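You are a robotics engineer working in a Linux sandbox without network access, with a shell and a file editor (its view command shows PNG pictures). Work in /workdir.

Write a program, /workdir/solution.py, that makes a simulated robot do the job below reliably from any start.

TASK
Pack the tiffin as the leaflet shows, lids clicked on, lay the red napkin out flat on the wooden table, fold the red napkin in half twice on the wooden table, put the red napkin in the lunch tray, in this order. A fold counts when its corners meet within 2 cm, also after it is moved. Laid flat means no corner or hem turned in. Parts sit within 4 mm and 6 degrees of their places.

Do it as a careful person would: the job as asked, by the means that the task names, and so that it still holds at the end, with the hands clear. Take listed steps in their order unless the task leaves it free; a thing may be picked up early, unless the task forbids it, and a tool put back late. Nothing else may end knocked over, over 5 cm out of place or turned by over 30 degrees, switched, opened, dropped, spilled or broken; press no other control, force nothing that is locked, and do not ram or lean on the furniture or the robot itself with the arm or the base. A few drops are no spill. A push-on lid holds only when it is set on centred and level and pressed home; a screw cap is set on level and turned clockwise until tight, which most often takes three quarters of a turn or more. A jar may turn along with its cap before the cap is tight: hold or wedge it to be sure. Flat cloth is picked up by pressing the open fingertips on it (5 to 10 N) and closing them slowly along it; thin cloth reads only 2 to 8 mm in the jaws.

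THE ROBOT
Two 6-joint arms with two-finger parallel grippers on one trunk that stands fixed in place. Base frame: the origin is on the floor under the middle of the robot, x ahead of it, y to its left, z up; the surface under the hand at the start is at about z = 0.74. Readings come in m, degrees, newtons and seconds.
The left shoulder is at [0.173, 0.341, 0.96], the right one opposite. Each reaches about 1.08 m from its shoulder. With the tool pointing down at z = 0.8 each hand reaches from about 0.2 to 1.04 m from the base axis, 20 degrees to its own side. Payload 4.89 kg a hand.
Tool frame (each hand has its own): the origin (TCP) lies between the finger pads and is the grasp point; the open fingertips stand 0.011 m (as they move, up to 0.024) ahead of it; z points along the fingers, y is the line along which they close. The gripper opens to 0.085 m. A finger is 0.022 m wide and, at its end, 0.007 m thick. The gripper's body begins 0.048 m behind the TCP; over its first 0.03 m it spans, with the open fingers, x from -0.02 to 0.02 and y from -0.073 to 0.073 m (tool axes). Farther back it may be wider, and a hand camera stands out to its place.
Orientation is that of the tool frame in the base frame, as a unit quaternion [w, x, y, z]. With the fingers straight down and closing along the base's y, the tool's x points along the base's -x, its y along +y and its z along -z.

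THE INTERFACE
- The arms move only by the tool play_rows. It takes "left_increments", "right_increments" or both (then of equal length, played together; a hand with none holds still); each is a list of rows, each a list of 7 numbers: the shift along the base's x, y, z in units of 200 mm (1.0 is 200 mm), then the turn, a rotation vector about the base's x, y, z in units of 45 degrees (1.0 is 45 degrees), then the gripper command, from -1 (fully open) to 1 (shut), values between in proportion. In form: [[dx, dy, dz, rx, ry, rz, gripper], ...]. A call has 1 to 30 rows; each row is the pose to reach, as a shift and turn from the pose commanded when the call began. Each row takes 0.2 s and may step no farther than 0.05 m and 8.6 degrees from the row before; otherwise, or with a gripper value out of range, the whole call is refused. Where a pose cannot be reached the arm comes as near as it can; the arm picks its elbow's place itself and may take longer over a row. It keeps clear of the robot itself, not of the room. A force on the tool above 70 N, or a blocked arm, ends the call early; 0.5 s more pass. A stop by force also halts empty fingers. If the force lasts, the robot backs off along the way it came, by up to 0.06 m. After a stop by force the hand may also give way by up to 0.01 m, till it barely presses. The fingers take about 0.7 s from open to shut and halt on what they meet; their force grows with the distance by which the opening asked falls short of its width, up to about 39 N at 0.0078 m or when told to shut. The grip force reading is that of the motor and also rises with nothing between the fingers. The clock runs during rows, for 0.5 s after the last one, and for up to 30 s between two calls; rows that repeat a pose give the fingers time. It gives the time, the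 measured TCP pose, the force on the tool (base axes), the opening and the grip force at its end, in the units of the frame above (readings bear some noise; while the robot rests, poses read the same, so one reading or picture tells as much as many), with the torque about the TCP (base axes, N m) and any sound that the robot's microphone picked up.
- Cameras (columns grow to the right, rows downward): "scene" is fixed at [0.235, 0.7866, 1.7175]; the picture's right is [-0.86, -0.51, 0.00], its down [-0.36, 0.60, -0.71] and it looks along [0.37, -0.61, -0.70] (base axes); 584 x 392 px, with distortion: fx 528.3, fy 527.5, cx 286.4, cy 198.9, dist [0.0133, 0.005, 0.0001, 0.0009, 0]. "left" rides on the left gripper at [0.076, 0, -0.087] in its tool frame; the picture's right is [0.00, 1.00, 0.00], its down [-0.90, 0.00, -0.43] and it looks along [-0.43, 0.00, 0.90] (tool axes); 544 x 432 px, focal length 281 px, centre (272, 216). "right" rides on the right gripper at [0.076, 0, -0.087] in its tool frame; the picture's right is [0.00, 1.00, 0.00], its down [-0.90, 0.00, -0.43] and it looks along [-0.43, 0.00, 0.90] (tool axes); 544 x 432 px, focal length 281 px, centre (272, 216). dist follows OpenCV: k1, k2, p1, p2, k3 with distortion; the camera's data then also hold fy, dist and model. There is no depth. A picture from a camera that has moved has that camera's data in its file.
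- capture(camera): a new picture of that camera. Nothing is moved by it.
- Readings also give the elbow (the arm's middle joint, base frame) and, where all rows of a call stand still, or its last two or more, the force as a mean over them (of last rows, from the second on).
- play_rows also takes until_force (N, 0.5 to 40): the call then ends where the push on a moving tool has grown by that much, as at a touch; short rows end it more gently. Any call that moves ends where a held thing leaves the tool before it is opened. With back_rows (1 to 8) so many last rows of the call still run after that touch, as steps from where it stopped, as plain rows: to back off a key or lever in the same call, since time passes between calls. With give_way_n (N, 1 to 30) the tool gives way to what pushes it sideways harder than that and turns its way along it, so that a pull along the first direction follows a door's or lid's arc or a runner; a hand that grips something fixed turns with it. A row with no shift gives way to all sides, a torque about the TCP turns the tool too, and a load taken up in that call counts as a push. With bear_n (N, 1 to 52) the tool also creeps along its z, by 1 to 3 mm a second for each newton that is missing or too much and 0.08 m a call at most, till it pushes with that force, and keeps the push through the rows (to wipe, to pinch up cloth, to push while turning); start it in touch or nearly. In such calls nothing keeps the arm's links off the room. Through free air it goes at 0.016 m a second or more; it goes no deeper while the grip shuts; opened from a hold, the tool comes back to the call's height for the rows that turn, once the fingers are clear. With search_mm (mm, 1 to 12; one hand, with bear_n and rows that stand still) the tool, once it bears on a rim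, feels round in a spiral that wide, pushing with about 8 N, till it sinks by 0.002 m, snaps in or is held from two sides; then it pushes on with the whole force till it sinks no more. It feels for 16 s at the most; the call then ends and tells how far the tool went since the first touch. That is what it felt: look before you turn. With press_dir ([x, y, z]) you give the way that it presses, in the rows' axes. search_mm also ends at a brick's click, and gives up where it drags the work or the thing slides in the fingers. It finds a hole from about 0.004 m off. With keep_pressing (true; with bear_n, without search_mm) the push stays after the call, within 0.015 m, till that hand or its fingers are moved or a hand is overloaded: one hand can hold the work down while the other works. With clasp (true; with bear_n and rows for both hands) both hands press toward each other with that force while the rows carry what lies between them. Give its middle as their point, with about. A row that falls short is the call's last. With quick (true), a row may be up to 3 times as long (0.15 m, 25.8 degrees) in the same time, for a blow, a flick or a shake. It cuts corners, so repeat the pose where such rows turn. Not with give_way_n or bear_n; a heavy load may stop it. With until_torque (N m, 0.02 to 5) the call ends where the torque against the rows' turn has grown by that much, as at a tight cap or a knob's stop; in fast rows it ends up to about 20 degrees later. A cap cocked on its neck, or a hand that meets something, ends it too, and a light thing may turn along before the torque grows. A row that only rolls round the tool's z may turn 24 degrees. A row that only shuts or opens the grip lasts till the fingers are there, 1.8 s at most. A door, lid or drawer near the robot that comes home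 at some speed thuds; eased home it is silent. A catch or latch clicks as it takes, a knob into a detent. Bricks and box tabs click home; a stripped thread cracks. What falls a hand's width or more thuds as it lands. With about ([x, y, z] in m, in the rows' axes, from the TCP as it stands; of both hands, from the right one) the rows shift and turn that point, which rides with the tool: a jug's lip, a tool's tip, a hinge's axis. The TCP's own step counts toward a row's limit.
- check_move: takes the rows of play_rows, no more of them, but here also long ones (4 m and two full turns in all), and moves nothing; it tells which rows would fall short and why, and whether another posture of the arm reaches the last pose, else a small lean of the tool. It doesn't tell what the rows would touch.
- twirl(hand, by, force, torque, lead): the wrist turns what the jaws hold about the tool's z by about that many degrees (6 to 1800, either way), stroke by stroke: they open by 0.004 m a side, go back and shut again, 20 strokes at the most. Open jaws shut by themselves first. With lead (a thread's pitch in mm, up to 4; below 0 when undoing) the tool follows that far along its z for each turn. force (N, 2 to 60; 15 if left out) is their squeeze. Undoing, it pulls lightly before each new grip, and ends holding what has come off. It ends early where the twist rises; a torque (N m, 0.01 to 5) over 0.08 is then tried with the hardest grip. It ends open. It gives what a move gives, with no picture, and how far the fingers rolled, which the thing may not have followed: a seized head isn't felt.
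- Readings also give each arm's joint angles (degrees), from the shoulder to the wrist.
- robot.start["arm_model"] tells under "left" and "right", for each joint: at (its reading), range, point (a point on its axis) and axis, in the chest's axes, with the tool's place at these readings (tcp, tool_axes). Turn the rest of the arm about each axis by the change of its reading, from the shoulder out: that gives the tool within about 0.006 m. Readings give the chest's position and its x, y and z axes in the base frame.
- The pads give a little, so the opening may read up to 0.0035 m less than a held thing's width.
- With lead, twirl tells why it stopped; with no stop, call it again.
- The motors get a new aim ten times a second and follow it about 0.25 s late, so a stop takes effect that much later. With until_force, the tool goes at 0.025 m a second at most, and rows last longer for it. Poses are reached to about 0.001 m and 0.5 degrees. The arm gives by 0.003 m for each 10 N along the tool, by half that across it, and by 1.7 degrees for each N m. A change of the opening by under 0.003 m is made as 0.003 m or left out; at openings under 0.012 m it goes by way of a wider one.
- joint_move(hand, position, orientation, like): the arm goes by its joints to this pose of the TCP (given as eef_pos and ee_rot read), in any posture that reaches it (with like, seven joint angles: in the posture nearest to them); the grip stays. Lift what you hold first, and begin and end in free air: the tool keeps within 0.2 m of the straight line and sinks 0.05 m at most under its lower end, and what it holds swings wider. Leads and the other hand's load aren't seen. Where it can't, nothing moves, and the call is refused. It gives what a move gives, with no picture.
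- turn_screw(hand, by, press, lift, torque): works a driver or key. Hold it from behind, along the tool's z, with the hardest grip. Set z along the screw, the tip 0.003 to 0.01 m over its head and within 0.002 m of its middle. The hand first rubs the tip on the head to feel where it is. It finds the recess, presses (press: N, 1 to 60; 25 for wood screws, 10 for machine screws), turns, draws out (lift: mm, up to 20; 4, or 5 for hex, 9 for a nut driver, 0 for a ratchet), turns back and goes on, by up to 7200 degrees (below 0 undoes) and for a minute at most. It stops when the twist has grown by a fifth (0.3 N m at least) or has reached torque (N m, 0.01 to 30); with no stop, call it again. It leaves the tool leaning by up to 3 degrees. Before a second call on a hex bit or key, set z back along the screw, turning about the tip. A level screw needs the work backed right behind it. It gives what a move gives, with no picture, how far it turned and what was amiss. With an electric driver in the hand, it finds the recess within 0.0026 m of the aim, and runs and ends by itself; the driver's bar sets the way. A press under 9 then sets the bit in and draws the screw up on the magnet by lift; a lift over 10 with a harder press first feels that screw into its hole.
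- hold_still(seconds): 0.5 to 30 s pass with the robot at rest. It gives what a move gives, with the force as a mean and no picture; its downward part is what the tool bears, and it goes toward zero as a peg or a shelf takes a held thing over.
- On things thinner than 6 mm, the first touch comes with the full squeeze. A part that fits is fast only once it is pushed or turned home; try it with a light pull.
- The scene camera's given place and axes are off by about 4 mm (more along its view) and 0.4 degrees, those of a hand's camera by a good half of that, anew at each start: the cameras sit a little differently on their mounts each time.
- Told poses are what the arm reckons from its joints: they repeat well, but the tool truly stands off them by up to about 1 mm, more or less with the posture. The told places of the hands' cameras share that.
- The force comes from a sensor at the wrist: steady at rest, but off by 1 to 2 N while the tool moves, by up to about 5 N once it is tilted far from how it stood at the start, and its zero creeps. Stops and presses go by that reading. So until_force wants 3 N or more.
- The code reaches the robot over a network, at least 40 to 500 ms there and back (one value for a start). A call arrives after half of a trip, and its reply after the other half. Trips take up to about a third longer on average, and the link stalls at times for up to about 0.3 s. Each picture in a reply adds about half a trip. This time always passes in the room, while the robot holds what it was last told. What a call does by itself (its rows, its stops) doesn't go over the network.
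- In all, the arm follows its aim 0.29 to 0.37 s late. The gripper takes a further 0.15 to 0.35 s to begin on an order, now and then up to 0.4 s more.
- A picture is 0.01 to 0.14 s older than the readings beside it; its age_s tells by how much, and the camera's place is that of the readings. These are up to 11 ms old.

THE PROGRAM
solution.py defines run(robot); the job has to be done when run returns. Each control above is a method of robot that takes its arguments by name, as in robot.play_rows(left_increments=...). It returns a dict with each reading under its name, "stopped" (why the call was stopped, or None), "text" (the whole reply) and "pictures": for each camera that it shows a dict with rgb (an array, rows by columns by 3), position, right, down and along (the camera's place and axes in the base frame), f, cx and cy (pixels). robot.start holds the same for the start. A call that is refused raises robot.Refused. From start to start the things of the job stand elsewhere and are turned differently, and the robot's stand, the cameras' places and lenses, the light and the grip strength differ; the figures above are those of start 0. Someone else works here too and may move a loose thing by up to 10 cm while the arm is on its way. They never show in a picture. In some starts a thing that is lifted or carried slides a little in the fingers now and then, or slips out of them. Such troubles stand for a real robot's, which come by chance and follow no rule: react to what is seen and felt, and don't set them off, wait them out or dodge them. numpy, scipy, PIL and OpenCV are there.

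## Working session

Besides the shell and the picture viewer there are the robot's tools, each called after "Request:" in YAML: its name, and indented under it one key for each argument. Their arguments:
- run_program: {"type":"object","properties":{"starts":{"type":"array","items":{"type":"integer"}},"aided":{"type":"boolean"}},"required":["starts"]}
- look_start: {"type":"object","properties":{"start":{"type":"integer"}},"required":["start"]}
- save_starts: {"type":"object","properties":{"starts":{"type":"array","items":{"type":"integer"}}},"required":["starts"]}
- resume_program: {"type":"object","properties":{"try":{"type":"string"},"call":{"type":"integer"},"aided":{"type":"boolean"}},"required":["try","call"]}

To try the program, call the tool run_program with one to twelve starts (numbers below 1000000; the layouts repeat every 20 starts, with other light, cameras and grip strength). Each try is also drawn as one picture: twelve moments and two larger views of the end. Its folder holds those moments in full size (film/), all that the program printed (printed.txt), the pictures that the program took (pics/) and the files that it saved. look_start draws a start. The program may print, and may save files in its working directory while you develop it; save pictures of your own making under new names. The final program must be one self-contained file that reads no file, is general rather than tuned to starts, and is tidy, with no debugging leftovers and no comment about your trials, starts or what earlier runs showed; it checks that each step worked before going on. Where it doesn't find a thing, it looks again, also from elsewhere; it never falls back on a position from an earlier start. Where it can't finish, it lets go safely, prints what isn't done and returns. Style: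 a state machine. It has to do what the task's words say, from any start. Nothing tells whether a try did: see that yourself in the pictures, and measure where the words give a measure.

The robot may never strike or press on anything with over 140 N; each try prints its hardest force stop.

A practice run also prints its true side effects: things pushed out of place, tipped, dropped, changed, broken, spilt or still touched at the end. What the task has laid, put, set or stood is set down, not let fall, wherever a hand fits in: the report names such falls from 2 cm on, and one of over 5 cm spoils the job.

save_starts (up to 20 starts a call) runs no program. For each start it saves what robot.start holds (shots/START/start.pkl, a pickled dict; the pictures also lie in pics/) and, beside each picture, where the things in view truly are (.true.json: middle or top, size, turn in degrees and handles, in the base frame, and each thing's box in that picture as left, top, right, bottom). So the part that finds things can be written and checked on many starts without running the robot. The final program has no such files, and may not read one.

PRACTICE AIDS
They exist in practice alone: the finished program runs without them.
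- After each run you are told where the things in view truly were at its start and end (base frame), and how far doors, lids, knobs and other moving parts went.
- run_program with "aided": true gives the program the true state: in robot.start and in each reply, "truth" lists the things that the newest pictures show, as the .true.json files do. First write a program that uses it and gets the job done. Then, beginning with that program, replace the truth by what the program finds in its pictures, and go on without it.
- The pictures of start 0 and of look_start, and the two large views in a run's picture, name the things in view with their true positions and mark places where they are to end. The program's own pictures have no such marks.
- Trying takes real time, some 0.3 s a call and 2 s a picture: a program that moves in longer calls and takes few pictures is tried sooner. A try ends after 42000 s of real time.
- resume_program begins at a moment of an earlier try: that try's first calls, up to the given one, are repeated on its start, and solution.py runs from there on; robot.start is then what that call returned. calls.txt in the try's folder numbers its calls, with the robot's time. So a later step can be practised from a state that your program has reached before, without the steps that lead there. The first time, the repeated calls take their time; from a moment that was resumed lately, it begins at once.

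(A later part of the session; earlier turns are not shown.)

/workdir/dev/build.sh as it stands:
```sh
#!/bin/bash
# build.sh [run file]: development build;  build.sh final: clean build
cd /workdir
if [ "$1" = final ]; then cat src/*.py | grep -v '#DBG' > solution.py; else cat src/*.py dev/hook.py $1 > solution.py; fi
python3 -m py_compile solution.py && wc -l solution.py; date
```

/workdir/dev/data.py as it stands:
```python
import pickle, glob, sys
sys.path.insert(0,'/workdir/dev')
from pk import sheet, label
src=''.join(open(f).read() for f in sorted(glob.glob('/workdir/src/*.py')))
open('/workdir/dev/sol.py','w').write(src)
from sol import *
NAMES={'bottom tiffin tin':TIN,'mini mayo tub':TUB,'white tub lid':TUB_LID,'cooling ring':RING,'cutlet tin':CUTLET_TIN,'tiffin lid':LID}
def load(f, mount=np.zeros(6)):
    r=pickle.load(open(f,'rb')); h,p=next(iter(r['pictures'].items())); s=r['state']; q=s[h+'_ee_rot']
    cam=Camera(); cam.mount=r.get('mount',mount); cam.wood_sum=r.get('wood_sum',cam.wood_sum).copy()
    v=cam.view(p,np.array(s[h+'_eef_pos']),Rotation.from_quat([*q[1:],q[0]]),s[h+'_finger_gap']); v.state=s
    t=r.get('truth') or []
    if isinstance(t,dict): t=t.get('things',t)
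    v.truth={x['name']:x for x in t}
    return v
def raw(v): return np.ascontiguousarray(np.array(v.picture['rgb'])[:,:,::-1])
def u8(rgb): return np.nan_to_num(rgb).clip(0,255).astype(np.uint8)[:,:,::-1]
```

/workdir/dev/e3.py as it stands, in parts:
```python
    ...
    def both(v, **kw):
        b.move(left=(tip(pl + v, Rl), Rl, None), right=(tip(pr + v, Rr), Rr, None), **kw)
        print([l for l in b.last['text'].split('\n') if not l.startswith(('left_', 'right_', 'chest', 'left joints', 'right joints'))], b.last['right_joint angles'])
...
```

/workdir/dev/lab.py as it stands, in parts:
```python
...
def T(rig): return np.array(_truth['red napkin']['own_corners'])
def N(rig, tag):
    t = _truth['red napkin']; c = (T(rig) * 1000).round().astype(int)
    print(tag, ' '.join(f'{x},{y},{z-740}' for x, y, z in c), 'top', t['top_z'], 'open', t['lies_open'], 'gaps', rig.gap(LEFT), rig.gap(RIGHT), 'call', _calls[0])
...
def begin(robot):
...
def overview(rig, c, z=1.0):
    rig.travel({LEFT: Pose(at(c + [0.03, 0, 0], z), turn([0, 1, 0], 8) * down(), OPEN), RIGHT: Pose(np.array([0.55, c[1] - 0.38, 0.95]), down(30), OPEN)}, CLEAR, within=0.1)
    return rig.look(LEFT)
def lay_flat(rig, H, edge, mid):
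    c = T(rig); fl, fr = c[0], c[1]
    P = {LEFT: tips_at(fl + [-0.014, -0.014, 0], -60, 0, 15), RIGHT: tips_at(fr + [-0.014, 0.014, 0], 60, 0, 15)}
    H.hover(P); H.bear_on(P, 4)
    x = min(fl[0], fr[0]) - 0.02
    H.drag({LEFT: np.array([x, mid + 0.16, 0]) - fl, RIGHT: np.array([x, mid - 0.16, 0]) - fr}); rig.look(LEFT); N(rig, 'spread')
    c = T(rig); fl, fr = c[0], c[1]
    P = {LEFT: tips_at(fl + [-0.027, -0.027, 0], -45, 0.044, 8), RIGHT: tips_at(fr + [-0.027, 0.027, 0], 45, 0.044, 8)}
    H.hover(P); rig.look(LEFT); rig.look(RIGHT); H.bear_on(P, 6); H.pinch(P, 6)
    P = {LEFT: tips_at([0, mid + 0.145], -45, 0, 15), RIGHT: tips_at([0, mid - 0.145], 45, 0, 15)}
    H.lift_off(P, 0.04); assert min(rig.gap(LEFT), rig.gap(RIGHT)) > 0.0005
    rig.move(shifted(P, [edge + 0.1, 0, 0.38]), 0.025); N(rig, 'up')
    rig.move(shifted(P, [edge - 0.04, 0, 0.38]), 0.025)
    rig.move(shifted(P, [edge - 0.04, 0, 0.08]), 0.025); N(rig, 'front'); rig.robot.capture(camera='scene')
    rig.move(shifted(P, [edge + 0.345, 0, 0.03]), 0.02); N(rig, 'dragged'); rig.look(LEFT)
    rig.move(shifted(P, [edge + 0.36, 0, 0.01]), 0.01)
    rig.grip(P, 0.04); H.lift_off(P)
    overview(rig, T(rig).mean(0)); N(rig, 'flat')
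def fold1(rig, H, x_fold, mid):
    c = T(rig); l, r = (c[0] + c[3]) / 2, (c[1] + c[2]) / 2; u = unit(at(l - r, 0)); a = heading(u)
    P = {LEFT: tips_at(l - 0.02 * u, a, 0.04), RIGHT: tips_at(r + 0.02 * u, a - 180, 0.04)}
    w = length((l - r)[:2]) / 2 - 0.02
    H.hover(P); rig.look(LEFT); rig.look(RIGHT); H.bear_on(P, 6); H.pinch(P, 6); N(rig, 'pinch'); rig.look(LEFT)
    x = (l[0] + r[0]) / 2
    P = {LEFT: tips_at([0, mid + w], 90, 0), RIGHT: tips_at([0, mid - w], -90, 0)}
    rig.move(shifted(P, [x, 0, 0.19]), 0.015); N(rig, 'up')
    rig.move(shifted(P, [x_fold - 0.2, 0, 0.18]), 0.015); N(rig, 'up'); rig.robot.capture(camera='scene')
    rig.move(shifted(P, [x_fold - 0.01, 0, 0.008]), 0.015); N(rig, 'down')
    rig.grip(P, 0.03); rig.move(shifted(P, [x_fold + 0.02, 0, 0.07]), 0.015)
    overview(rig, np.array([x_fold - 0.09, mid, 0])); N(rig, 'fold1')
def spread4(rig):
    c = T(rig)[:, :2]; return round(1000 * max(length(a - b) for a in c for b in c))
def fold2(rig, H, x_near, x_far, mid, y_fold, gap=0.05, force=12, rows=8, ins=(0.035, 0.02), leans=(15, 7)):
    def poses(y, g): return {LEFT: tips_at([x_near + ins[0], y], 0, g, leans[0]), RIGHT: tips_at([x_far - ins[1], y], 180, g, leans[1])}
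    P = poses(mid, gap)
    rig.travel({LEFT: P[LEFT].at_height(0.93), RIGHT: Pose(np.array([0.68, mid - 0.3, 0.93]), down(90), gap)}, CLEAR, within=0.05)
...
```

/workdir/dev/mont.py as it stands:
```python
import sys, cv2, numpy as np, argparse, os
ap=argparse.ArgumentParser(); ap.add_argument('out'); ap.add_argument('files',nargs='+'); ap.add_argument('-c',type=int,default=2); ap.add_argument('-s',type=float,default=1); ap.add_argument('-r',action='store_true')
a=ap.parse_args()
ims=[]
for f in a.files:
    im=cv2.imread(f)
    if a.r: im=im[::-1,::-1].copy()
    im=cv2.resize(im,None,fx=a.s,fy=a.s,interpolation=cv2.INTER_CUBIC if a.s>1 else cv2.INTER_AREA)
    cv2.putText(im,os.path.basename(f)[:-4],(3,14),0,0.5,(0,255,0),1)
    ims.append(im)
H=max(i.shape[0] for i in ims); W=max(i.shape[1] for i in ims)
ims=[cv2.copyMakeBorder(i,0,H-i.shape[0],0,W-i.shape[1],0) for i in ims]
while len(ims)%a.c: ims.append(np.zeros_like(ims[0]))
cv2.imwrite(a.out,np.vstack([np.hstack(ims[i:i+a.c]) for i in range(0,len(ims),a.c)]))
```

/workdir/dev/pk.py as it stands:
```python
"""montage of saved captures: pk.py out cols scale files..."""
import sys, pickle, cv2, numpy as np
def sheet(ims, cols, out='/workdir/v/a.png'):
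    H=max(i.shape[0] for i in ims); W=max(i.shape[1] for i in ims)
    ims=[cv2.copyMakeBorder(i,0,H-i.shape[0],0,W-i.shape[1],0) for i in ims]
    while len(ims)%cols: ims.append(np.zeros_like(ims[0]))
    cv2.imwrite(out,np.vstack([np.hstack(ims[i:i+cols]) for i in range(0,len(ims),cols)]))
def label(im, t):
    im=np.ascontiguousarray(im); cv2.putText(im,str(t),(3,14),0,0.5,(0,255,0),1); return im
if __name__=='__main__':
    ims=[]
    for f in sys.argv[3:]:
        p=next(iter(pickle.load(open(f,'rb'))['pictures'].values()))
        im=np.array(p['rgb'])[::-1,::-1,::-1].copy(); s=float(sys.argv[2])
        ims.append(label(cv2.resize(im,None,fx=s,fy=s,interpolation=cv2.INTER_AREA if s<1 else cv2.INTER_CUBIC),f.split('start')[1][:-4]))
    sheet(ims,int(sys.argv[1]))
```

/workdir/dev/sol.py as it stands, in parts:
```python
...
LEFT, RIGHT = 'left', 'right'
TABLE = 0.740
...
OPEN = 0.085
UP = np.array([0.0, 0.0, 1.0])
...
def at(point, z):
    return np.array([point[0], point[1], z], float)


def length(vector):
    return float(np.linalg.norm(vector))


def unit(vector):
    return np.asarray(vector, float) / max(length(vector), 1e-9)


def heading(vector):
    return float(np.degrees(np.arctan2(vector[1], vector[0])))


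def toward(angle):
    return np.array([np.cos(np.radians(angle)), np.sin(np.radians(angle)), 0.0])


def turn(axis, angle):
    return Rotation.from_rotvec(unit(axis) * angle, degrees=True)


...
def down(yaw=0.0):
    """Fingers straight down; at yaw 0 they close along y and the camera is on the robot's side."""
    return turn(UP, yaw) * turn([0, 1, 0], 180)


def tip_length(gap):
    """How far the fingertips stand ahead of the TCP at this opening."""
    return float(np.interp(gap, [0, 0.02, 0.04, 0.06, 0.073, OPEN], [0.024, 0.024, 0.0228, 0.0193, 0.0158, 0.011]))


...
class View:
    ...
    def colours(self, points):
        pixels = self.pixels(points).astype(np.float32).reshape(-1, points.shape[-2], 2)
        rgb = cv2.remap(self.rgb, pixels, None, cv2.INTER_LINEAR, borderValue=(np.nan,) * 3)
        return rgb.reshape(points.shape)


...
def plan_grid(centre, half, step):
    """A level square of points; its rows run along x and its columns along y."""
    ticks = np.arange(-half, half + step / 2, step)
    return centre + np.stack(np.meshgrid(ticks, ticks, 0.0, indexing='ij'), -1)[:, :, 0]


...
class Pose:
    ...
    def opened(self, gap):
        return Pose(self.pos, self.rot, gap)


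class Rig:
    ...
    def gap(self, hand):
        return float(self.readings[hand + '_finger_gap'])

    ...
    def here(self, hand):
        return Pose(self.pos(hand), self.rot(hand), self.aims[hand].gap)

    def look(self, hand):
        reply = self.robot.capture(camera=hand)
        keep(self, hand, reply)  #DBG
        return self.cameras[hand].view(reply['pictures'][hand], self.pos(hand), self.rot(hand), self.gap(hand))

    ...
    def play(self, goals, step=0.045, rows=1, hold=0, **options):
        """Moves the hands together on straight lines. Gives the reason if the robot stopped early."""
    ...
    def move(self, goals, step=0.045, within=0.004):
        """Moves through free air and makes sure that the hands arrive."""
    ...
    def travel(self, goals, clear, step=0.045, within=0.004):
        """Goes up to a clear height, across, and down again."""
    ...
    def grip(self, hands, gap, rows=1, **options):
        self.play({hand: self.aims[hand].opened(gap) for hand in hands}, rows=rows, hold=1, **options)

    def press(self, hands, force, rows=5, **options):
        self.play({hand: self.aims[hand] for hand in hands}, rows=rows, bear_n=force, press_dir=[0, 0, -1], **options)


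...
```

Request:
resume_program:
  try: "028_start0"
  call: 51
  aided: true

```text
start 0: the program ran to its end; ended at 129 s after 25 calls; force stops 0; side effects: none; picture: runs/033_start0/film.png
truly, at the start (base frame, m): bottom tiffin tin middle [0.676, 0.269, 0.771], turned -90.0 degrees; mini mayo tub middle [0.575, 0.343, 0.762], turned 104.0 degrees; cooling ring middle [0.681, 0.401, 0.758], turned -90.0 degrees; cutlet tin middle [0.814, 0.269, 0.773], turned -90.0 degrees; white tub lid middle [0.556, 0.26, 0.755], turned -48.0 degrees; tiffin lid middle [0.814, 0.399, 0.765], turned -90.0 degrees; red napkin middle [0.734, 0.007, 0.754], its own corners [[0.901, 0.091, 0.741], [0.894, -0.089, 0.744], [0.569, -0.078, 0.741], [0.573, 0.087, 0.742]], 40% lying open; wooden table top [0.892, 0.005, 0.74], turned -90.0 degrees; lunch tray top [0.665, -0.324, 0.744], turned -89.0 degrees; lunch tray middle [0.665, -0.324, 0.749], turned -89.0 degrees
truly, at the end (base frame, m): bottom tiffin tin middle [0.676, 0.269, 0.771], turned -90.0 degrees; mini mayo tub middle [0.575, 0.343, 0.762], turned 104.0 degrees; cooling ring middle [0.681, 0.401, 0.758], turned -90.0 degrees; cutlet tin middle [0.814, 0.269, 0.773], turned -90.0 degrees; white tub lid middle [0.556, 0.26, 0.755], turned -48.0 degrees; tiffin lid middle [0.814, 0.399, 0.765], turned -90.0 degrees; red napkin middle [0.661, 0.043, 0.745], its own corners [[0.591, 0.155, 0.741], [0.581, 0.041, 0.758], [0.573, 0.038, 0.763], [0.59, 0.162, 0.747]], 29% lying open; wooden table top [0.892, 0.005, 0.74], turned -90.0 degrees; lunch tray top [0.665, -0.324, 0.744], turned -89.0 degrees; tiffin board middle [0.706, 0.333, 0.744], turned -90.0 degrees; tiffin leaflet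 middle [1.081, 0.125, 0.873], turned -90.0 degrees; lunch tray middle [0.665, -0.324, 0.749], turned -89.0 degrees
start 593,174,1 584,-175,1 574,-172,1 593,180,7 top 0.757 open 0.49 gaps 0.0499 0.0499 call 0
close 590,161,1 585,-166,1 577,-170,6 589,167,7 top 0.757 open 0.47 gaps 0.0141 0.0131 call 6
close 591,155,1 585,-161,0 576,-164,4 590,161,7 top 0.758 open 0.47 gaps 0.0061 0.0045 call 9
up 591,155,1 584,-158,30 575,-162,34 590,161,7 top 0.788 open 0.47 gaps 0.0032 0.0016 call 13
way 591,155,1 584,-101,91 575,-105,95 590,162,7 top 0.848 open 0.38 gaps 0.0032 0.0016 call 16
way 591,155,1 584,-2,111 575,-4,116 590,162,7 top 0.867 open 0.29 gaps 0.0029 0.0016 call 17
way 591,155,1 584,32,93 575,30,99 590,162,7 top 0.853 open 0.29 gaps 0.0029 0.0016 call 18
way 591,155,1 584,40,85 574,39,91 590,162,7 top 0.848 open 0.28 gaps 0.0029 0.0016 call 19
off 591,155,1 581,41,18 573,38,23 590,162,7 top 0.772 open 0.29 gaps 0.025 0.025 call 23
```

```bash
cd /workdir; python3 dev/mont.py v/a.png $(ls runs/033_start0/pics/*.png | tail -12) -c 4 -s 0.7
```

```text
(no output)
```

View /workdir/v/a.png

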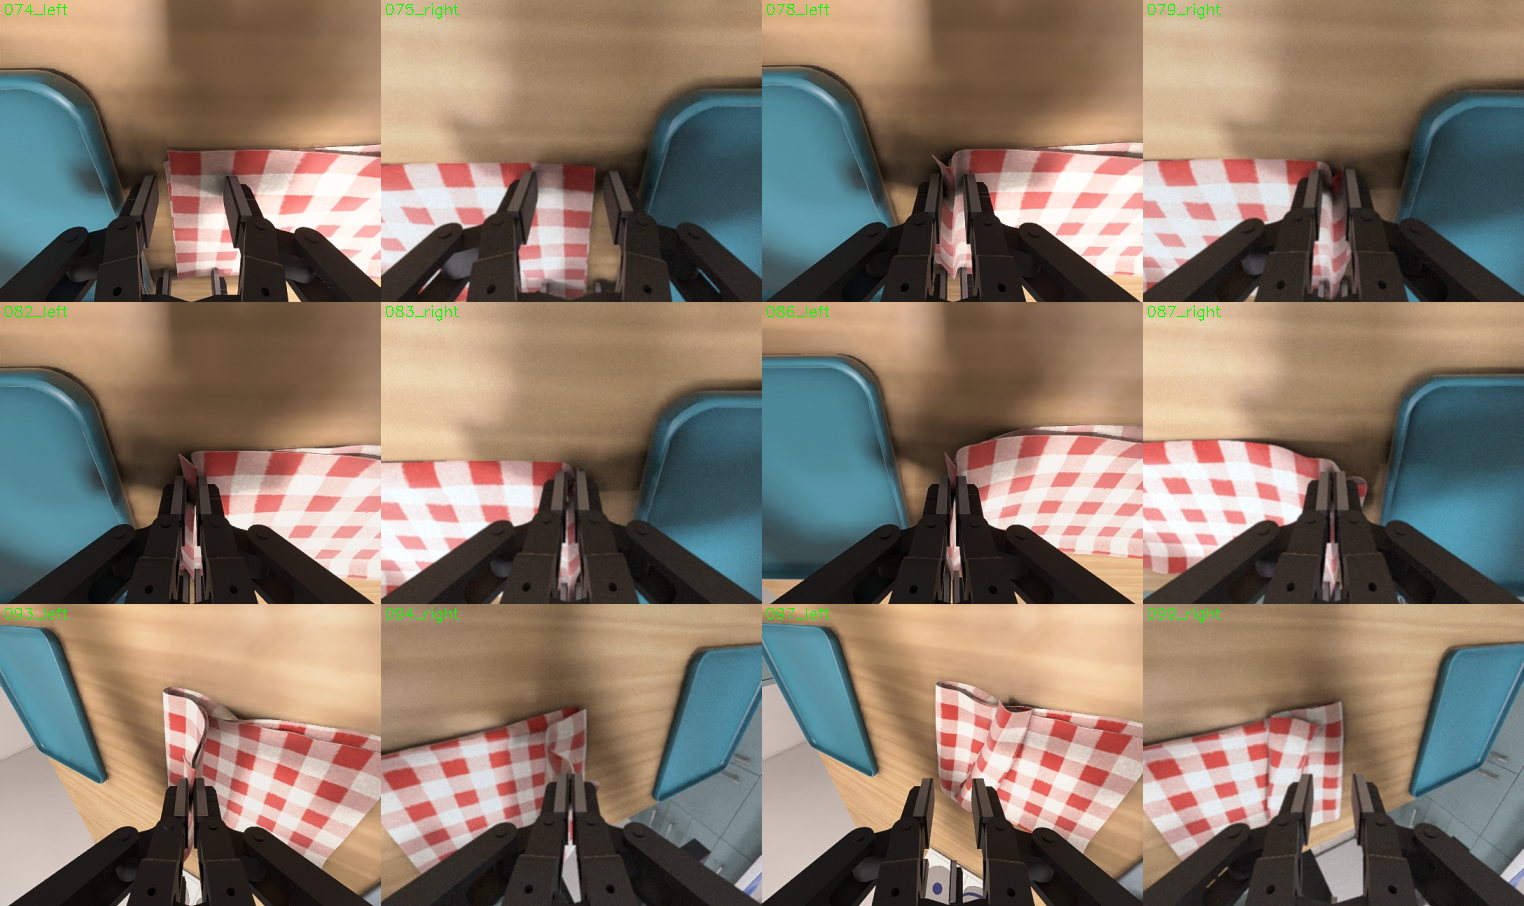

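```bash
cd /workdir; ls -d runs/020*; cd dev; python3 - <<'E'
from data import *
ims=[]
for f in sorted(glob.glob('../runs/020*/cap_napkin.pkl'))[:4]:
    v=load(f); c=np.array(v.truth['red napkin']['centre'])
    g=plan_grid(at(c,TABLE),0.21,0.0007)
    im=u8(v.colours(g))[::-1,::-1][:,110:-110].copy()
    ims.append(label(im,f[8:19]))
sheet(ims,4)
E
```

```text
runs/020_start23
runs/020_start24
runs/020_start25
runs/020_start26
runs/020_start28
runs/020_start29
runs/020_start30
runs/020_start31
runs/020_start32
runs/020_start35
runs/020_start36
runs/020_start39
```

View /workdir/v/a.png

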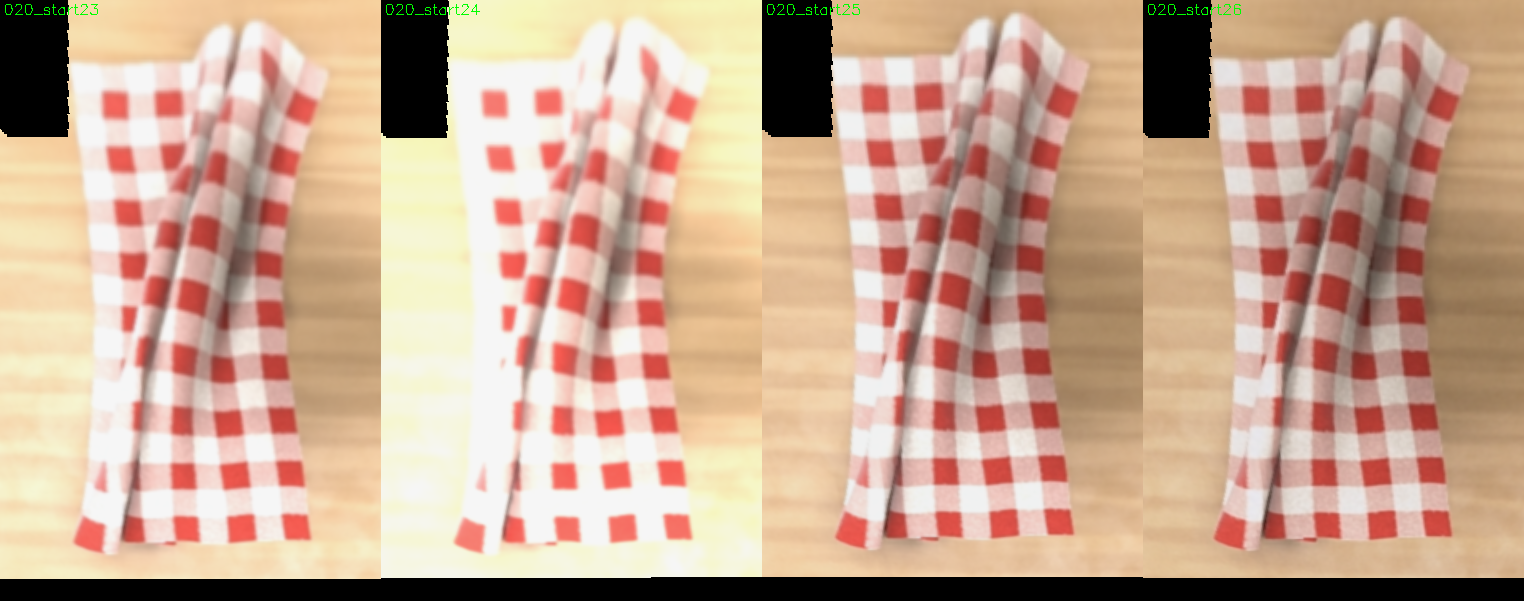

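```bash
cd /workdir; cat > src/g_cloth.py <<'E'
# ---------------------------------------------------------------- handling cloth

SIDE = 0.35
CLEAR = 0.91    # the TCP's height for moves across the table


def tips_at(point, yaw, gap, lean=0.0, roll=0.0):
    """The pose with the fingertips on the table round a point.

    The wrist leans to the camera's side, and rolls toward the finger on the tool's +y side.
    """
    rot = turn(toward(yaw), -roll) * turn(toward(yaw - 90), lean) * down(yaw)
    lowest = TABLE + 0.001 + 0.011 * np.sin(np.radians(abs(lean)))
    return Pose(at(point, lowest) - rot.apply([0, 0, tip_length(gap)]), rot, gap)


def shifted(poses, shift):
    return {hand: pose.shifted(np.asarray(shift, float)) for hand, pose in poses.items()}


class ClothHands:
    """Presses, drags, pinches and releases cloth with one hand or both."""

    def __init__(self, rig):
        self.rig = rig

    def hover(self, poses):
        self.rig.travel(shifted(poses, 0.03 * UP), CLEAR)

    def bear_on(self, poses, force):
        self.rig.move(shifted(poses, 0.007 * UP), step=0.01)
        self.rig.press(poses, force, rows=6)

    def drag(self, shifts, force=4):
        """Slides the cloth under the fingertips, and lifts them off."""
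        rig = self.rig
        rig.play({hand: rig.aims[hand].shifted(at(shift, 0)) for hand, shift in shifts.items()},
                 step=0.008, bear_n=force, press_dir=[0, 0, -1])
        self.lift_off(shifts)

    def lift_off(self, hands, height=0.06):
        self.rig.play({hand: self.rig.here(hand).shifted(height * UP) for hand in hands}, step=0.015)

    def pinch(self, hands, force, rows=6):
        """Closes the fingers along the cloth."""
        rig = self.rig
        rig.grip(hands, 0.014, rows=rows, bear_n=force, press_dir=[0, 0, -1])
        for _ in range(4):
            rig.grip(hands, 0.0, bear_n=3, press_dir=[0, 0, -1])
            if all(rig.gap(hand) < 0.0045 for hand in hands):
                break


E
python3 - <<'E'
s=open('dev/lab.py').read()
s=s[:s.index('def lay_flat')]+'''def lay_flat(rig, H, edge, mid):
    c = T(rig); fl, fr = c[0], c[1]
    P = {LEFT: tips_at(fl + [-0.014, -0.014, 0], -60, 0, 15), RIGHT: tips_at(fr + [-0.014, 0.014, 0], 60, 0, 15)}
    H.hover(P); H.bear_on(P, 4)
    x = min(fl[0], fr[0]) - 0.0
    H.drag({LEFT: np.array([x, mid + 0.17, 0]) - fl, RIGHT: np.array([x, mid - 0.17, 0]) - fr}); N(rig, 'spread')
    overview(rig, T(rig).mean(0))
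def hang(rig, H, edge, mid, yl=0, yr=0):
    c = T(rig); fl, fr = c[0], c[1]
    P = {LEFT: tips_at(fl + turn(UP, yl).apply([-0.012, -0.013, 0]), yl, 0.04, 15), RIGHT: tips_at(fr + turn(UP, yr).apply([-0.012, 0.013, 0]), yr, 0.04, 15)}
    H.hover(P); H.bear_on(P, 8); rig.look(LEFT); rig.look(RIGHT); H.pinch(P, 8)
    P = {LEFT: tips_at([0, mid + 0.148], 0, 0, 15), RIGHT: tips_at([0, mid - 0.148], 0, 0, 15)}
    H.lift_off(P, 0.04); N(rig, 'held'); rig.look(LEFT); rig.look(RIGHT); assert min(rig.gap(LEFT), rig.gap(RIGHT)) > 0.0005
    rig.move(shifted(P, [edge + 0.1, 0, 0.38]), 0.025); N(rig, 'up')
    rig.move(shifted(P, [edge - 0.04, 0, 0.38]), 0.025)
    rig.move(shifted(P, [edge - 0.04, 0, 0.08]), 0.025); N(rig, 'front')
    rig.move(shifted(P, [edge + 0.345, 0, 0.03]), 0.02); N(rig, 'dragged'); rig.look(LEFT)
    rig.move(shifted(P, [edge + 0.36, 0, 0.005]), 0.01)
    rig.grip(P, 0.04); H.lift_off(P)
    overview(rig, T(rig).mean(0)); N(rig, 'flat')
def spread4(rig):
    c = T(rig)[:, :2]; return round(1000 * max(length(a - b) for a in c for b in c))
def fold1(rig, H, y_fold):
    c = T(rig); f, n = (c[0] + c[1]) / 2, (c[3] + c[2]) / 2; u = unit(at(f - n, 0)); a = heading(u)
    P = {LEFT: tips_at(n + 0.018 * u, a, 0.04, 10), RIGHT: tips_at(f - 0.010 * u, a, 0.04, 15)}
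    w = length((f - n)[:2]) - 0.028; x = n[0] + 0.018
    H.hover(P); H.bear_on(P, 6); rig.look(LEFT); rig.look(RIGHT); H.pinch(P, 6); N(rig, 'pinch')
    y = (f[1] + n[1]) / 2
    P = {LEFT: tips_at([x, 0], 0, 0, 10), RIGHT: tips_at([x + w, 0], 0, 0, 15)}
    rig.move(shifted(P, [-0.03, y, 0.19]), 0.015); N(rig, 'up')
    rig.move(shifted(P, [-0.03, y_fold + 0.21, 0.18]), 0.015); N(rig, 'up'); rig.robot.capture(camera='scene')
    rig.move(shifted(P, [0, y_fold + 0.01, 0.008]), 0.015); N(rig, 'down')
    rig.grip(P, 0.03); rig.move({h: p.opened(0.03) for h, p in shifted(P, [0, y_fold - 0.02, 0.07]).items()}, 0.015)
    overview(rig, np.array([x + 0.15, y_fold + 0.09, 0])); N(rig, 'fold1')
'''
open('dev/lab.py','w').write(s)
E
cat > dev/x.py <<'E'
def run(robot):
    rig, H = begin(robot)
    lay_flat(rig, H, 0.505, 0.005)
    hang(rig, H, 0.505, 0.005, 10, -10)
E
dev/build.sh "dev/lab.py dev/x.py"
```

```text
1134 solution.py
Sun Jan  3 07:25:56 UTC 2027
```

Request:
run_program:
  starts: [0]
  aided: true

```text
start 0: the program ran to its end; ended at 63 s after 31 calls; force stops 0; side effects: none; picture: runs/034_start0/film.png
truly, at the start (base frame, m): bottom tiffin tin middle [0.676, 0.269, 0.771], turned -90.0 degrees; mini mayo tub middle [0.575, 0.343, 0.762], turned 104.0 degrees; cooling ring middle [0.681, 0.401, 0.758], turned -90.0 degrees; cutlet tin middle [0.814, 0.269, 0.773], turned -90.0 degrees; white tub lid middle [0.556, 0.26, 0.755], turned -48.0 degrees; tiffin lid middle [0.814, 0.399, 0.765], turned -90.0 degrees; red napkin middle [0.734, 0.007, 0.754], its own corners [[0.901, 0.091, 0.741], [0.894, -0.089, 0.744], [0.569, -0.078, 0.741], [0.573, 0.087, 0.742]], 40% lying open; wooden table top [0.892, 0.005,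 0.74], turned -90.0 degrees; lunch tray top [0.665, -0.324, 0.744], turned -89.0 degrees; lunch tray middle [0.665, -0.324, 0.749], turned -89.0 degrees
truly, at the end (base frame, m): bottom tiffin tin middle [0.676, 0.269, 0.771], turned -90.0 degrees; mini mayo tub middle [0.575, 0.343, 0.762], turned 104.0 degrees; cooling ring middle [0.681, 0.401, 0.758], turned -90.0 degrees; cutlet tin middle [0.814, 0.269, 0.773], turned -90.0 degrees; white tub lid middle [0.556, 0.26, 0.755], turned -48.0 degrees; tiffin lid middle [0.814, 0.399, 0.765], turned -90.0 degrees; red napkin middle [0.7, 0.001, 0.741], its own corners [[0.873, 0.165, 0.741], [0.862, -0.162, 0.741], [0.524, -0.18, 0.741], [0.525, 0.173, 0.745]], 98% lying open; wooden table top [0.892, 0.005, 0.74], turned -90.0 degrees; lunch tray top [0.665, -0.324, 0.744], turned -89.0 degrees; lunch tray middle [0.665, -0.324, 0.749], turned -89.0 degrees; tiffin leaflet middle [1.081, 0.125, 0.873], turned -90.0 degrees; tiffin board middle [0.706, 0.333, 0.744], turned -90.0 degrees
spread 893,177,1 892,-160,2 553,-74,1 580,79,1 top 0.776 open 0.65 gaps 0.0 0.0 call 6
held 892,162,38 877,-145,38 554,-74,1 583,74,1 top 0.792 open 0.63 gaps 0.0019 0.0038 call 18
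up 614,154,382 599,-144,381 519,-165,77 551,162,82 top 1.135 open 0.17 gaps 0.0016 0.0016 call 21
front 474,155,82 459,-144,81 420,-173,-229 428,161,-219 top 0.835 open 0.14 gaps 0.0016 0.0016 call 23
dragged 859,155,32 843,-144,31 514,-177,1 516,175,5 top 0.786 open 0.96 gaps 0.0016 0.0016 call 24
flat 873,165,1 862,-162,1 524,-180,1 525,173,5 top 0.755 open 0.98 gaps 0.0851 0.0851 call 31
```

```bash
cd /workdir; python3 dev/mont.py v/a.png $(ls runs/034_start0/pics/*.png | tail -7) -c 4 -s 0.7
```

```text
(no output)
```

View /workdir/v/a.png

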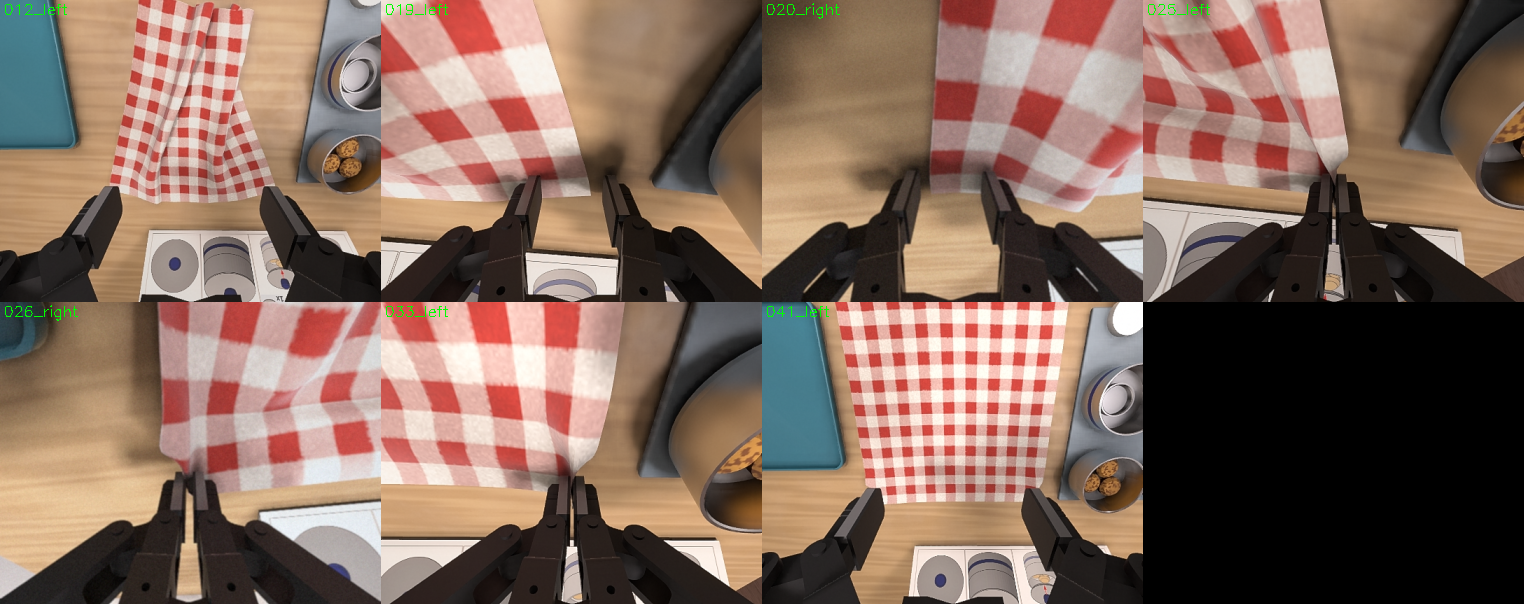

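```bash
cd /workdir; cat > dev/x.py <<'E'
def run(robot):
    rig, H = begin(robot); c = T(rig)
    H.hover({LEFT: tips_at(c[0] + [0.0, 0, 0], 0, OPEN, 20).shifted([0, 0, 0.02]), RIGHT: tips_at(c[1], 0, OPEN, 20).shifted([0, 0, 0.02])})
    rig.look(LEFT); rig.look(RIGHT)
    fold1(rig, H, -0.09)
E
dev/build.sh "dev/lab.py dev/x.py"
```

```text
1135 solution.py
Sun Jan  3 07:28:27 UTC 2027
```

Request:
resume_program:
  try: "034_start0"
  call: 31
  aided: true

```text
start 0: the program ran to its end; ended at 104 s after 22 calls; force stops 0; side effects: none; picture: runs/035_start0/film.png
truly, at the start (base frame, m): bottom tiffin tin middle [0.676, 0.269, 0.771], turned -90.0 degrees; mini mayo tub middle [0.575, 0.343, 0.762], turned 104.0 degrees; cooling ring middle [0.681, 0.401, 0.758], turned -90.0 degrees; cutlet tin middle [0.814, 0.269, 0.773], turned -90.0 degrees; white tub lid middle [0.556, 0.26, 0.755], turned -48.0 degrees; tiffin lid middle [0.814, 0.399, 0.765], turned -90.0 degrees; red napkin middle [0.734, 0.007, 0.754], its own corners [[0.901, 0.091, 0.741], [0.894, -0.089, 0.744], [0.569, -0.078, 0.741], [0.573, 0.087, 0.742]], 40% lying open; wooden table top [0.892, 0.005, 0.74], turned -90.0 degrees; lunch tray top [0.665, -0.324, 0.744], turned -89.0 degrees; lunch tray middle [0.665, -0.324, 0.749], turned -89.0 degrees
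truly, at the end (base frame, m): bottom tiffin tin middle [0.676, 0.269, 0.771], turned -90.0 degrees; mini mayo tub middle [0.575, 0.343, 0.762], turned 104.0 degrees; cooling ring middle [0.681, 0.401, 0.758], turned -90.0 degrees; cutlet tin middle [0.814, 0.269, 0.773], turned -90.0 degrees; white tub lid middle [0.556, 0.26, 0.755], turned -48.0 degrees; tiffin lid middle [0.814, 0.399, 0.765], turned -90.0 degrees; red napkin middle [0.698, -0.003, 0.742], its own corners [[0.875, 0.073, 0.743], [0.858, 0.068, 0.751], [0.516, 0.077, 0.741], [0.525, 0.082, 0.746]], 51% lying open; wooden table top [0.892, 0.005, 0.74], turned -90.0 degrees; lunch tray top [0.665, -0.324, 0.744], turned -89.0 degrees; lunch tray middle [0.665, -0.324, 0.749], turned -89.0 degrees; tiffin leaflet middle [1.081, 0.125, 0.873], turned -90.0 degrees; tiffin board middle [0.706, 0.333, 0.744], turned -90.0 degrees
pinch 878,157,1 864,-152,1 522,-164,1 525,156,5 top 0.761 open 0.91 gaps 0.0026 0.0026 call 13
up 847,1,32 832,1,33 490,-18,28 495,5,31 top 0.945 open 0.08 gaps 0.0019 0.0026 call 14
up 847,120,21 832,119,23 489,104,18 495,128,21 top 0.935 open 0.08 gaps 0.0019 0.0026 call 15
down 875,73,3 858,68,11 516,77,1 525,81,6 top 0.764 open 0.5 gaps 0.0019 0.0026 call 17
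fold1 875,73,3 858,68,11 516,77,1 525,82,6 top 0.756 open 0.51 gaps 0.0851 0.0848 call 22
```

```bash
cd /workdir; python3 dev/mont.py v/a.png $(ls runs/035_start0/pics/*.png | tail -6) -c 3 -s 0.9
```

```text
(no output)
```

View /workdir/v/a.png

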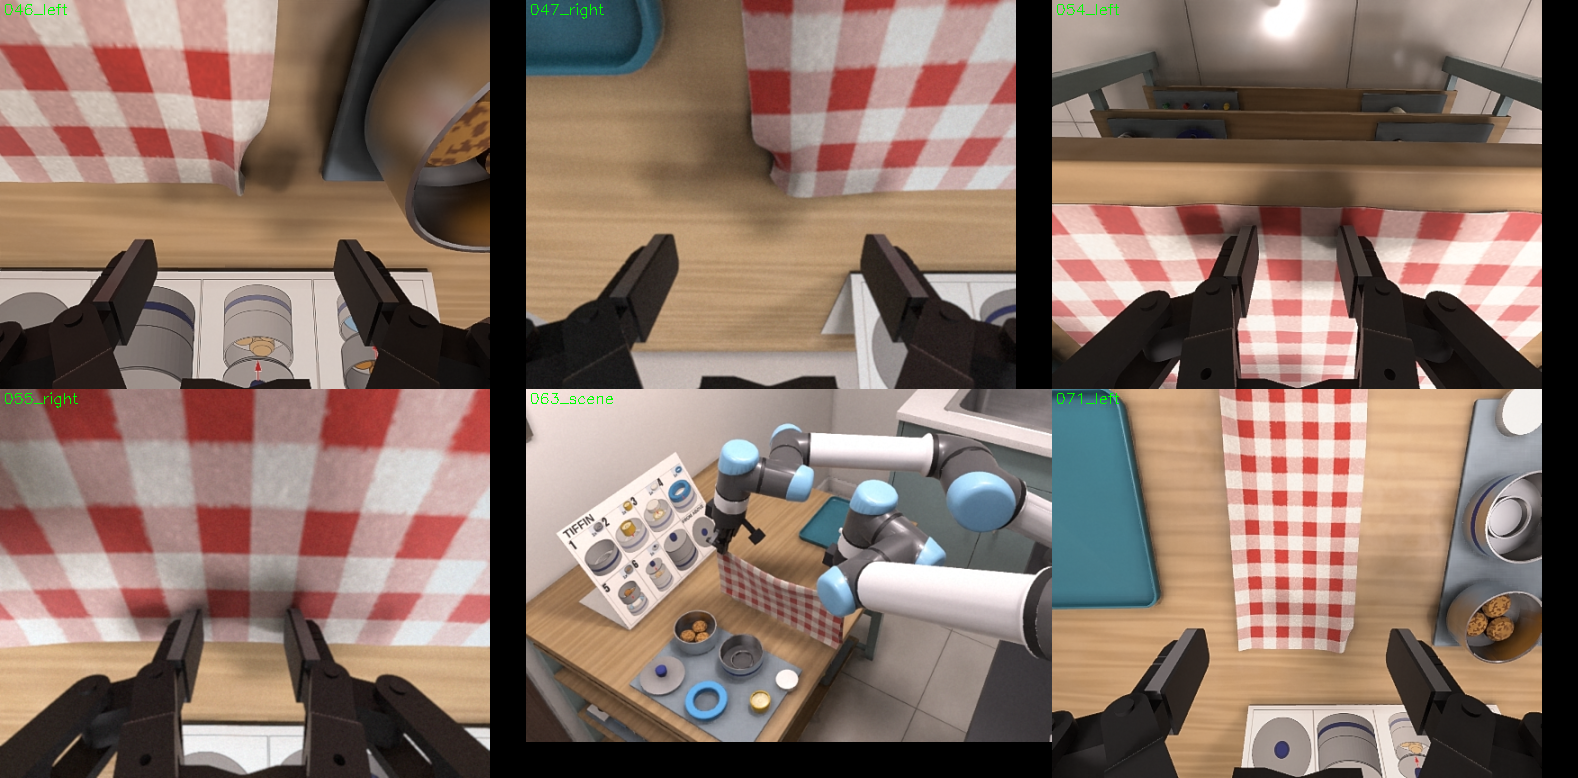

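```bash
cd /workdir; cat > dev/x.py <<'E'
def run(robot):
    rig, H = begin(robot); c = T(rig); N(rig, 'start')
    def poses(i, z): return {LEFT: tips_at(c[0] + [-0.012, -i, 0], 0, 0, 5).shifted(z * UP), RIGHT: tips_at(c[1] + [-0.012, i, 0], 0, 0, 5).shifted(z * UP)}
    H.hover(poses(0, 0.0)); rig.move(poses(0.0, 0.016), 0.01); N(rig, 'a')
    rig.move(poses(0.008, 0.006), 0.003); N(rig, 'b')
    for f in (5, 30):
        rig.press([LEFT, RIGHT], f, rows=15); N(rig, 'pressed')
        rig.move(poses(0.008, 0.02), 0.005); N(rig, 'off')
    rig.move({h: p.opened(OPEN) for h, p in shifted(poses(0, 0.04), [0.02, 0, 0]).items()})
    rig.look(LEFT); rig.look(RIGHT)
E
dev/build.sh "dev/lab.py dev/x.py"
```

```text
1140 solution.py
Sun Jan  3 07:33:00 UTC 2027
```

Request:
resume_program:
  try: "034_start0"
  call: 31
  aided: true

```text
start 0: the program ran to its end; ended at 85 s after 12 calls; force stops 0; side effects: none; picture: runs/036_start0/film.png
truly, at the start (base frame, m): bottom tiffin tin middle [0.676, 0.269, 0.771], turned -90.0 degrees; mini mayo tub middle [0.575, 0.343, 0.762], turned 104.0 degrees; cooling ring middle [0.681, 0.401, 0.758], turned -90.0 degrees; cutlet tin middle [0.814, 0.269, 0.773], turned -90.0 degrees; white tub lid middle [0.556, 0.26, 0.755], turned -48.0 degrees; tiffin lid middle [0.814, 0.399, 0.765], turned -90.0 degrees; red napkin middle [0.734, 0.007, 0.754], its own corners [[0.901, 0.091, 0.741], [0.894, -0.089, 0.744], [0.569, -0.078, 0.741], [0.573, 0.087, 0.742]], 40% lying open; wooden table top [0.892, 0.005, 0.74], turned -90.0 degrees; lunch tray top [0.665, -0.324, 0.744], turned -89.0 degrees; lunch tray middle [0.665, -0.324, 0.749], turned -89.0 degrees
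truly, at the end (base frame, m): bottom tiffin tin middle [0.676, 0.269, 0.771], turned -90.0 degrees; mini mayo tub middle [0.575, 0.343, 0.762], turned 104.0 degrees; cooling ring middle [0.681, 0.401, 0.758], turned -90.0 degrees; cutlet tin middle [0.814, 0.269, 0.773], turned -90.0 degrees; white tub lid middle [0.556, 0.26, 0.755], turned -48.0 degrees; tiffin lid middle [0.814, 0.399, 0.765], turned -90.0 degrees; red napkin middle [0.7, 0.001, 0.741], its own corners [[0.874, 0.176, 0.741], [0.871, -0.167, 0.741], [0.524, -0.18, 0.741], [0.525, 0.173, 0.745]], 98% lying open; wooden table top [0.892, 0.005, 0.74], turned -90.0 degrees; lunch tray top [0.665, -0.324, 0.744], turned -89.0 degrees; tiffin leaflet middle [1.081, 0.125, 0.873], turned -90.0 degrees; tiffin board middle [0.706, 0.333, 0.744], turned -90.0 degrees; lunch tray middle [0.665, -0.324, 0.749], turned -89.0 degrees
start 873,165,1 862,-162,1 524,-180,1 525,173,5 top 0.755 open 0.98 gaps 0.0851 0.0851 call 0
a 873,165,1 862,-162,1 524,-180,1 525,173,5 top 0.755 open 0.98 gaps 0.0 0.0 call 3
b 876,168,1 864,-162,1 524,-180,1 525,173,5 top 0.749 open 0.98 gaps 0.0 0.0 call 4
pressed 876,172,1 875,-164,1 524,-180,1 525,173,5 top 0.749 open 0.98 gaps 0.0 0.0 call 5
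off 875,174,1 871,-167,1 524,-180,1 525,173,5 top 0.748 open 0.98 gaps 0.0 0.0 call 6
pressed 876,174,1 874,-166,1 524,-180,1 525,173,5 top 0.748 open 0.98 gaps 0.0 0.0 call 7
off 874,176,1 871,-167,1 524,-180,1 525,173,5 top 0.748 open 0.98 gaps 0.0 0.0 call 9
```

```bash
cd /workdir; python3 dev/mont.py v/a.png $(ls runs/036_start0/pics/*.png | tail -2) -c 2 -s 0.9; cat >> dev/lab.py <<'E'
def fold2(rig, H, y_fold, inside=0.013, gap=0.04, roll=40, force=10, past=0.0):
    c = T(rig); far = max(c[0, 0], c[1, 0]); near = (c[2, 0] + c[3, 0]) / 2; y_far = (c[0, 1] + c[1, 1]) / 2; dy = (c[2, 1] + c[3, 1]) / 2 - y_far
    def poses(x, z, g=0, roll=0, dy=0):
        return shifted({LEFT: tips_at([x, y_far - 0.018 + dy], -90, g, 11, -roll), RIGHT: tips_at([x, y_fold + 0.022], 90, g, 11, roll)}, z * UP)
    P = poses(far - inside, 0, gap)
    H.hover(P); H.bear_on(P, force); rig.look(LEFT); rig.look(RIGHT); H.pinch(P, force); N(rig, 'pinch')
    a, b = far - inside, near + 0.02
    for s, z in ((0.03, 0.03), (0.25, 0.09), (0.6, 0.10), (0.9, 0.06)):
        rig.move(poses(a + s * (b - a), z, 0, roll * s, dy * s), 0.015); N(rig, 'way')
    rig.move(poses(b - past, 0.018, 0, roll, dy), 0.01); N(rig, 'down'); rig.look(LEFT); rig.look(RIGHT)
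    rig.grip(P, 0.02); rig.move(poses(b - 0.05, 0.04, 0.02, roll, dy), 0.01); N(rig, f'fold2 {spread4(rig)}')
    overview(rig, np.array([near + 0.06, y_fold + 0.09, 0]), 0.9)
E
cat > dev/x.py <<'E'
def run(robot):
    rig, H = begin(robot)
    fold1(rig, H, -0.09)
    fold2(rig, H, -0.095)
E
dev/build.sh "dev/lab.py dev/x.py"
```

```text
1146 solution.py
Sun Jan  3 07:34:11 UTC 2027
```

View /workdir/v/a.png

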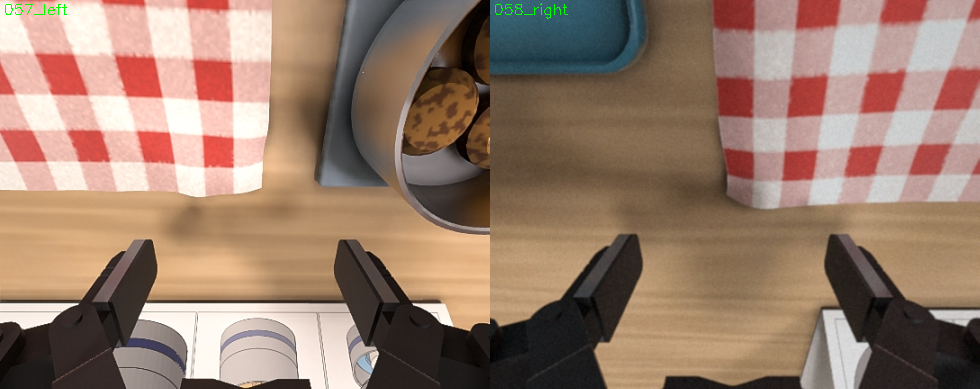

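Request:
resume_program:
  try: "036_start0"
  call: 43
  aided: true

```text
start 0: the program ran to its end; ended at 159 s after 38 calls; force stops 0; side effects: none; picture: runs/037_start0/film.png
truly, at the start (base frame, m): bottom tiffin tin middle [0.676, 0.269, 0.771], turned -90.0 degrees; mini mayo tub middle [0.575, 0.343, 0.762], turned 104.0 degrees; cooling ring middle [0.681, 0.401, 0.758], turned -90.0 degrees; cutlet tin middle [0.814, 0.269, 0.773], turned -90.0 degrees; white tub lid middle [0.556, 0.26, 0.755], turned -48.0 degrees; tiffin lid middle [0.814, 0.399, 0.765], turned -90.0 degrees; red napkin middle [0.734, 0.007, 0.754], its own corners [[0.901, 0.091, 0.741], [0.894, -0.089, 0.744], [0.569, -0.078, 0.741], [0.573, 0.087, 0.742]], 40% lying open; wooden table top [0.892, 0.005, 0.74], turned -90.0 degrees; lunch tray top [0.665, -0.324, 0.744], turned -89.0 degrees; lunch tray middle [0.665, -0.324, 0.749], turned -89.0 degrees
truly, at the end (base frame, m): bottom tiffin tin middle [0.676, 0.269, 0.771], turned -90.0 degrees; mini mayo tub middle [0.575, 0.343, 0.762], turned 104.0 degrees; cooling ring middle [0.681, 0.401, 0.758], turned -90.0 degrees; cutlet tin middle [0.814, 0.269, 0.773], turned -90.0 degrees; white tub lid middle [0.556, 0.26, 0.755], turned -48.0 degrees; tiffin lid middle [0.814, 0.399, 0.765], turned -90.0 degrees; red napkin middle [0.616, -0.013, 0.744], its own corners [[0.513, 0.081, 0.741], [0.669, -0.032, 0.756], [0.532, 0.065, 0.741], [0.54, 0.07, 0.741]], 27% lying open; wooden table top [0.892, 0.005, 0.74], turned -90.0 degrees; lunch tray top [0.665, -0.324, 0.744], turned -89.0 degrees; lunch tray middle [0.665, -0.324, 0.749], turned -89.0 degrees; tiffin board middle [0.706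, 0.333, 0.744], turned -90.0 degrees
pinch 877,163,1 871,-152,1 523,-164,1 524,157,5 top 0.76 open 0.92 gaps 0.0032 0.0019 call 9
up 848,6,30 838,5,29 490,-14,28 496,9,30 top 0.944 open 0.08 gaps 0.0019 0.0019 call 10
up 848,122,22 838,122,22 490,108,19 496,130,21 top 0.936 open 0.09 gaps 0.0019 0.0019 call 11
down 877,76,5 861,69,11 517,74,1 527,81,6 top 0.764 open 0.49 gaps 0.0019 0.0019 call 13
fold1 877,76,5 861,69,11 517,74,1 527,81,6 top 0.757 open 0.51 gaps 0.0851 0.0848 call 18
pinch 864,60,28 869,53,2 533,65,1 543,71,6 top 0.768 open 0.49 gaps 0.0026 0.0026 call 26
way 854,59,56 876,56,11 533,65,1 543,71,6 top 0.796 open 0.48 gaps 0.0019 0.0026 call 27
way 779,61,118 845,2,11 533,65,1 543,71,6 top 0.858 open 0.4 gaps 0.0019 0.0026 call 28
way 661,63,126 758,-36,11 533,65,1 543,71,6 top 0.866 open 0.31 gaps 0.0019 0.0026 call 29
way 560,65,84 673,-32,17 532,65,1 540,69,6 top 0.824 open 0.24 gaps 0.0019 0.0026 call 30
down 526,65,41 669,-33,17 532,65,1 540,69,6 top 0.781 open 0.25 gaps 0.0019 0.0026 call 31
fold2 193 513,81,1 669,-32,16 532,65,1 540,70,1 top 0.766 open 0.27 gaps 0.0198 0.0205 call 35
```

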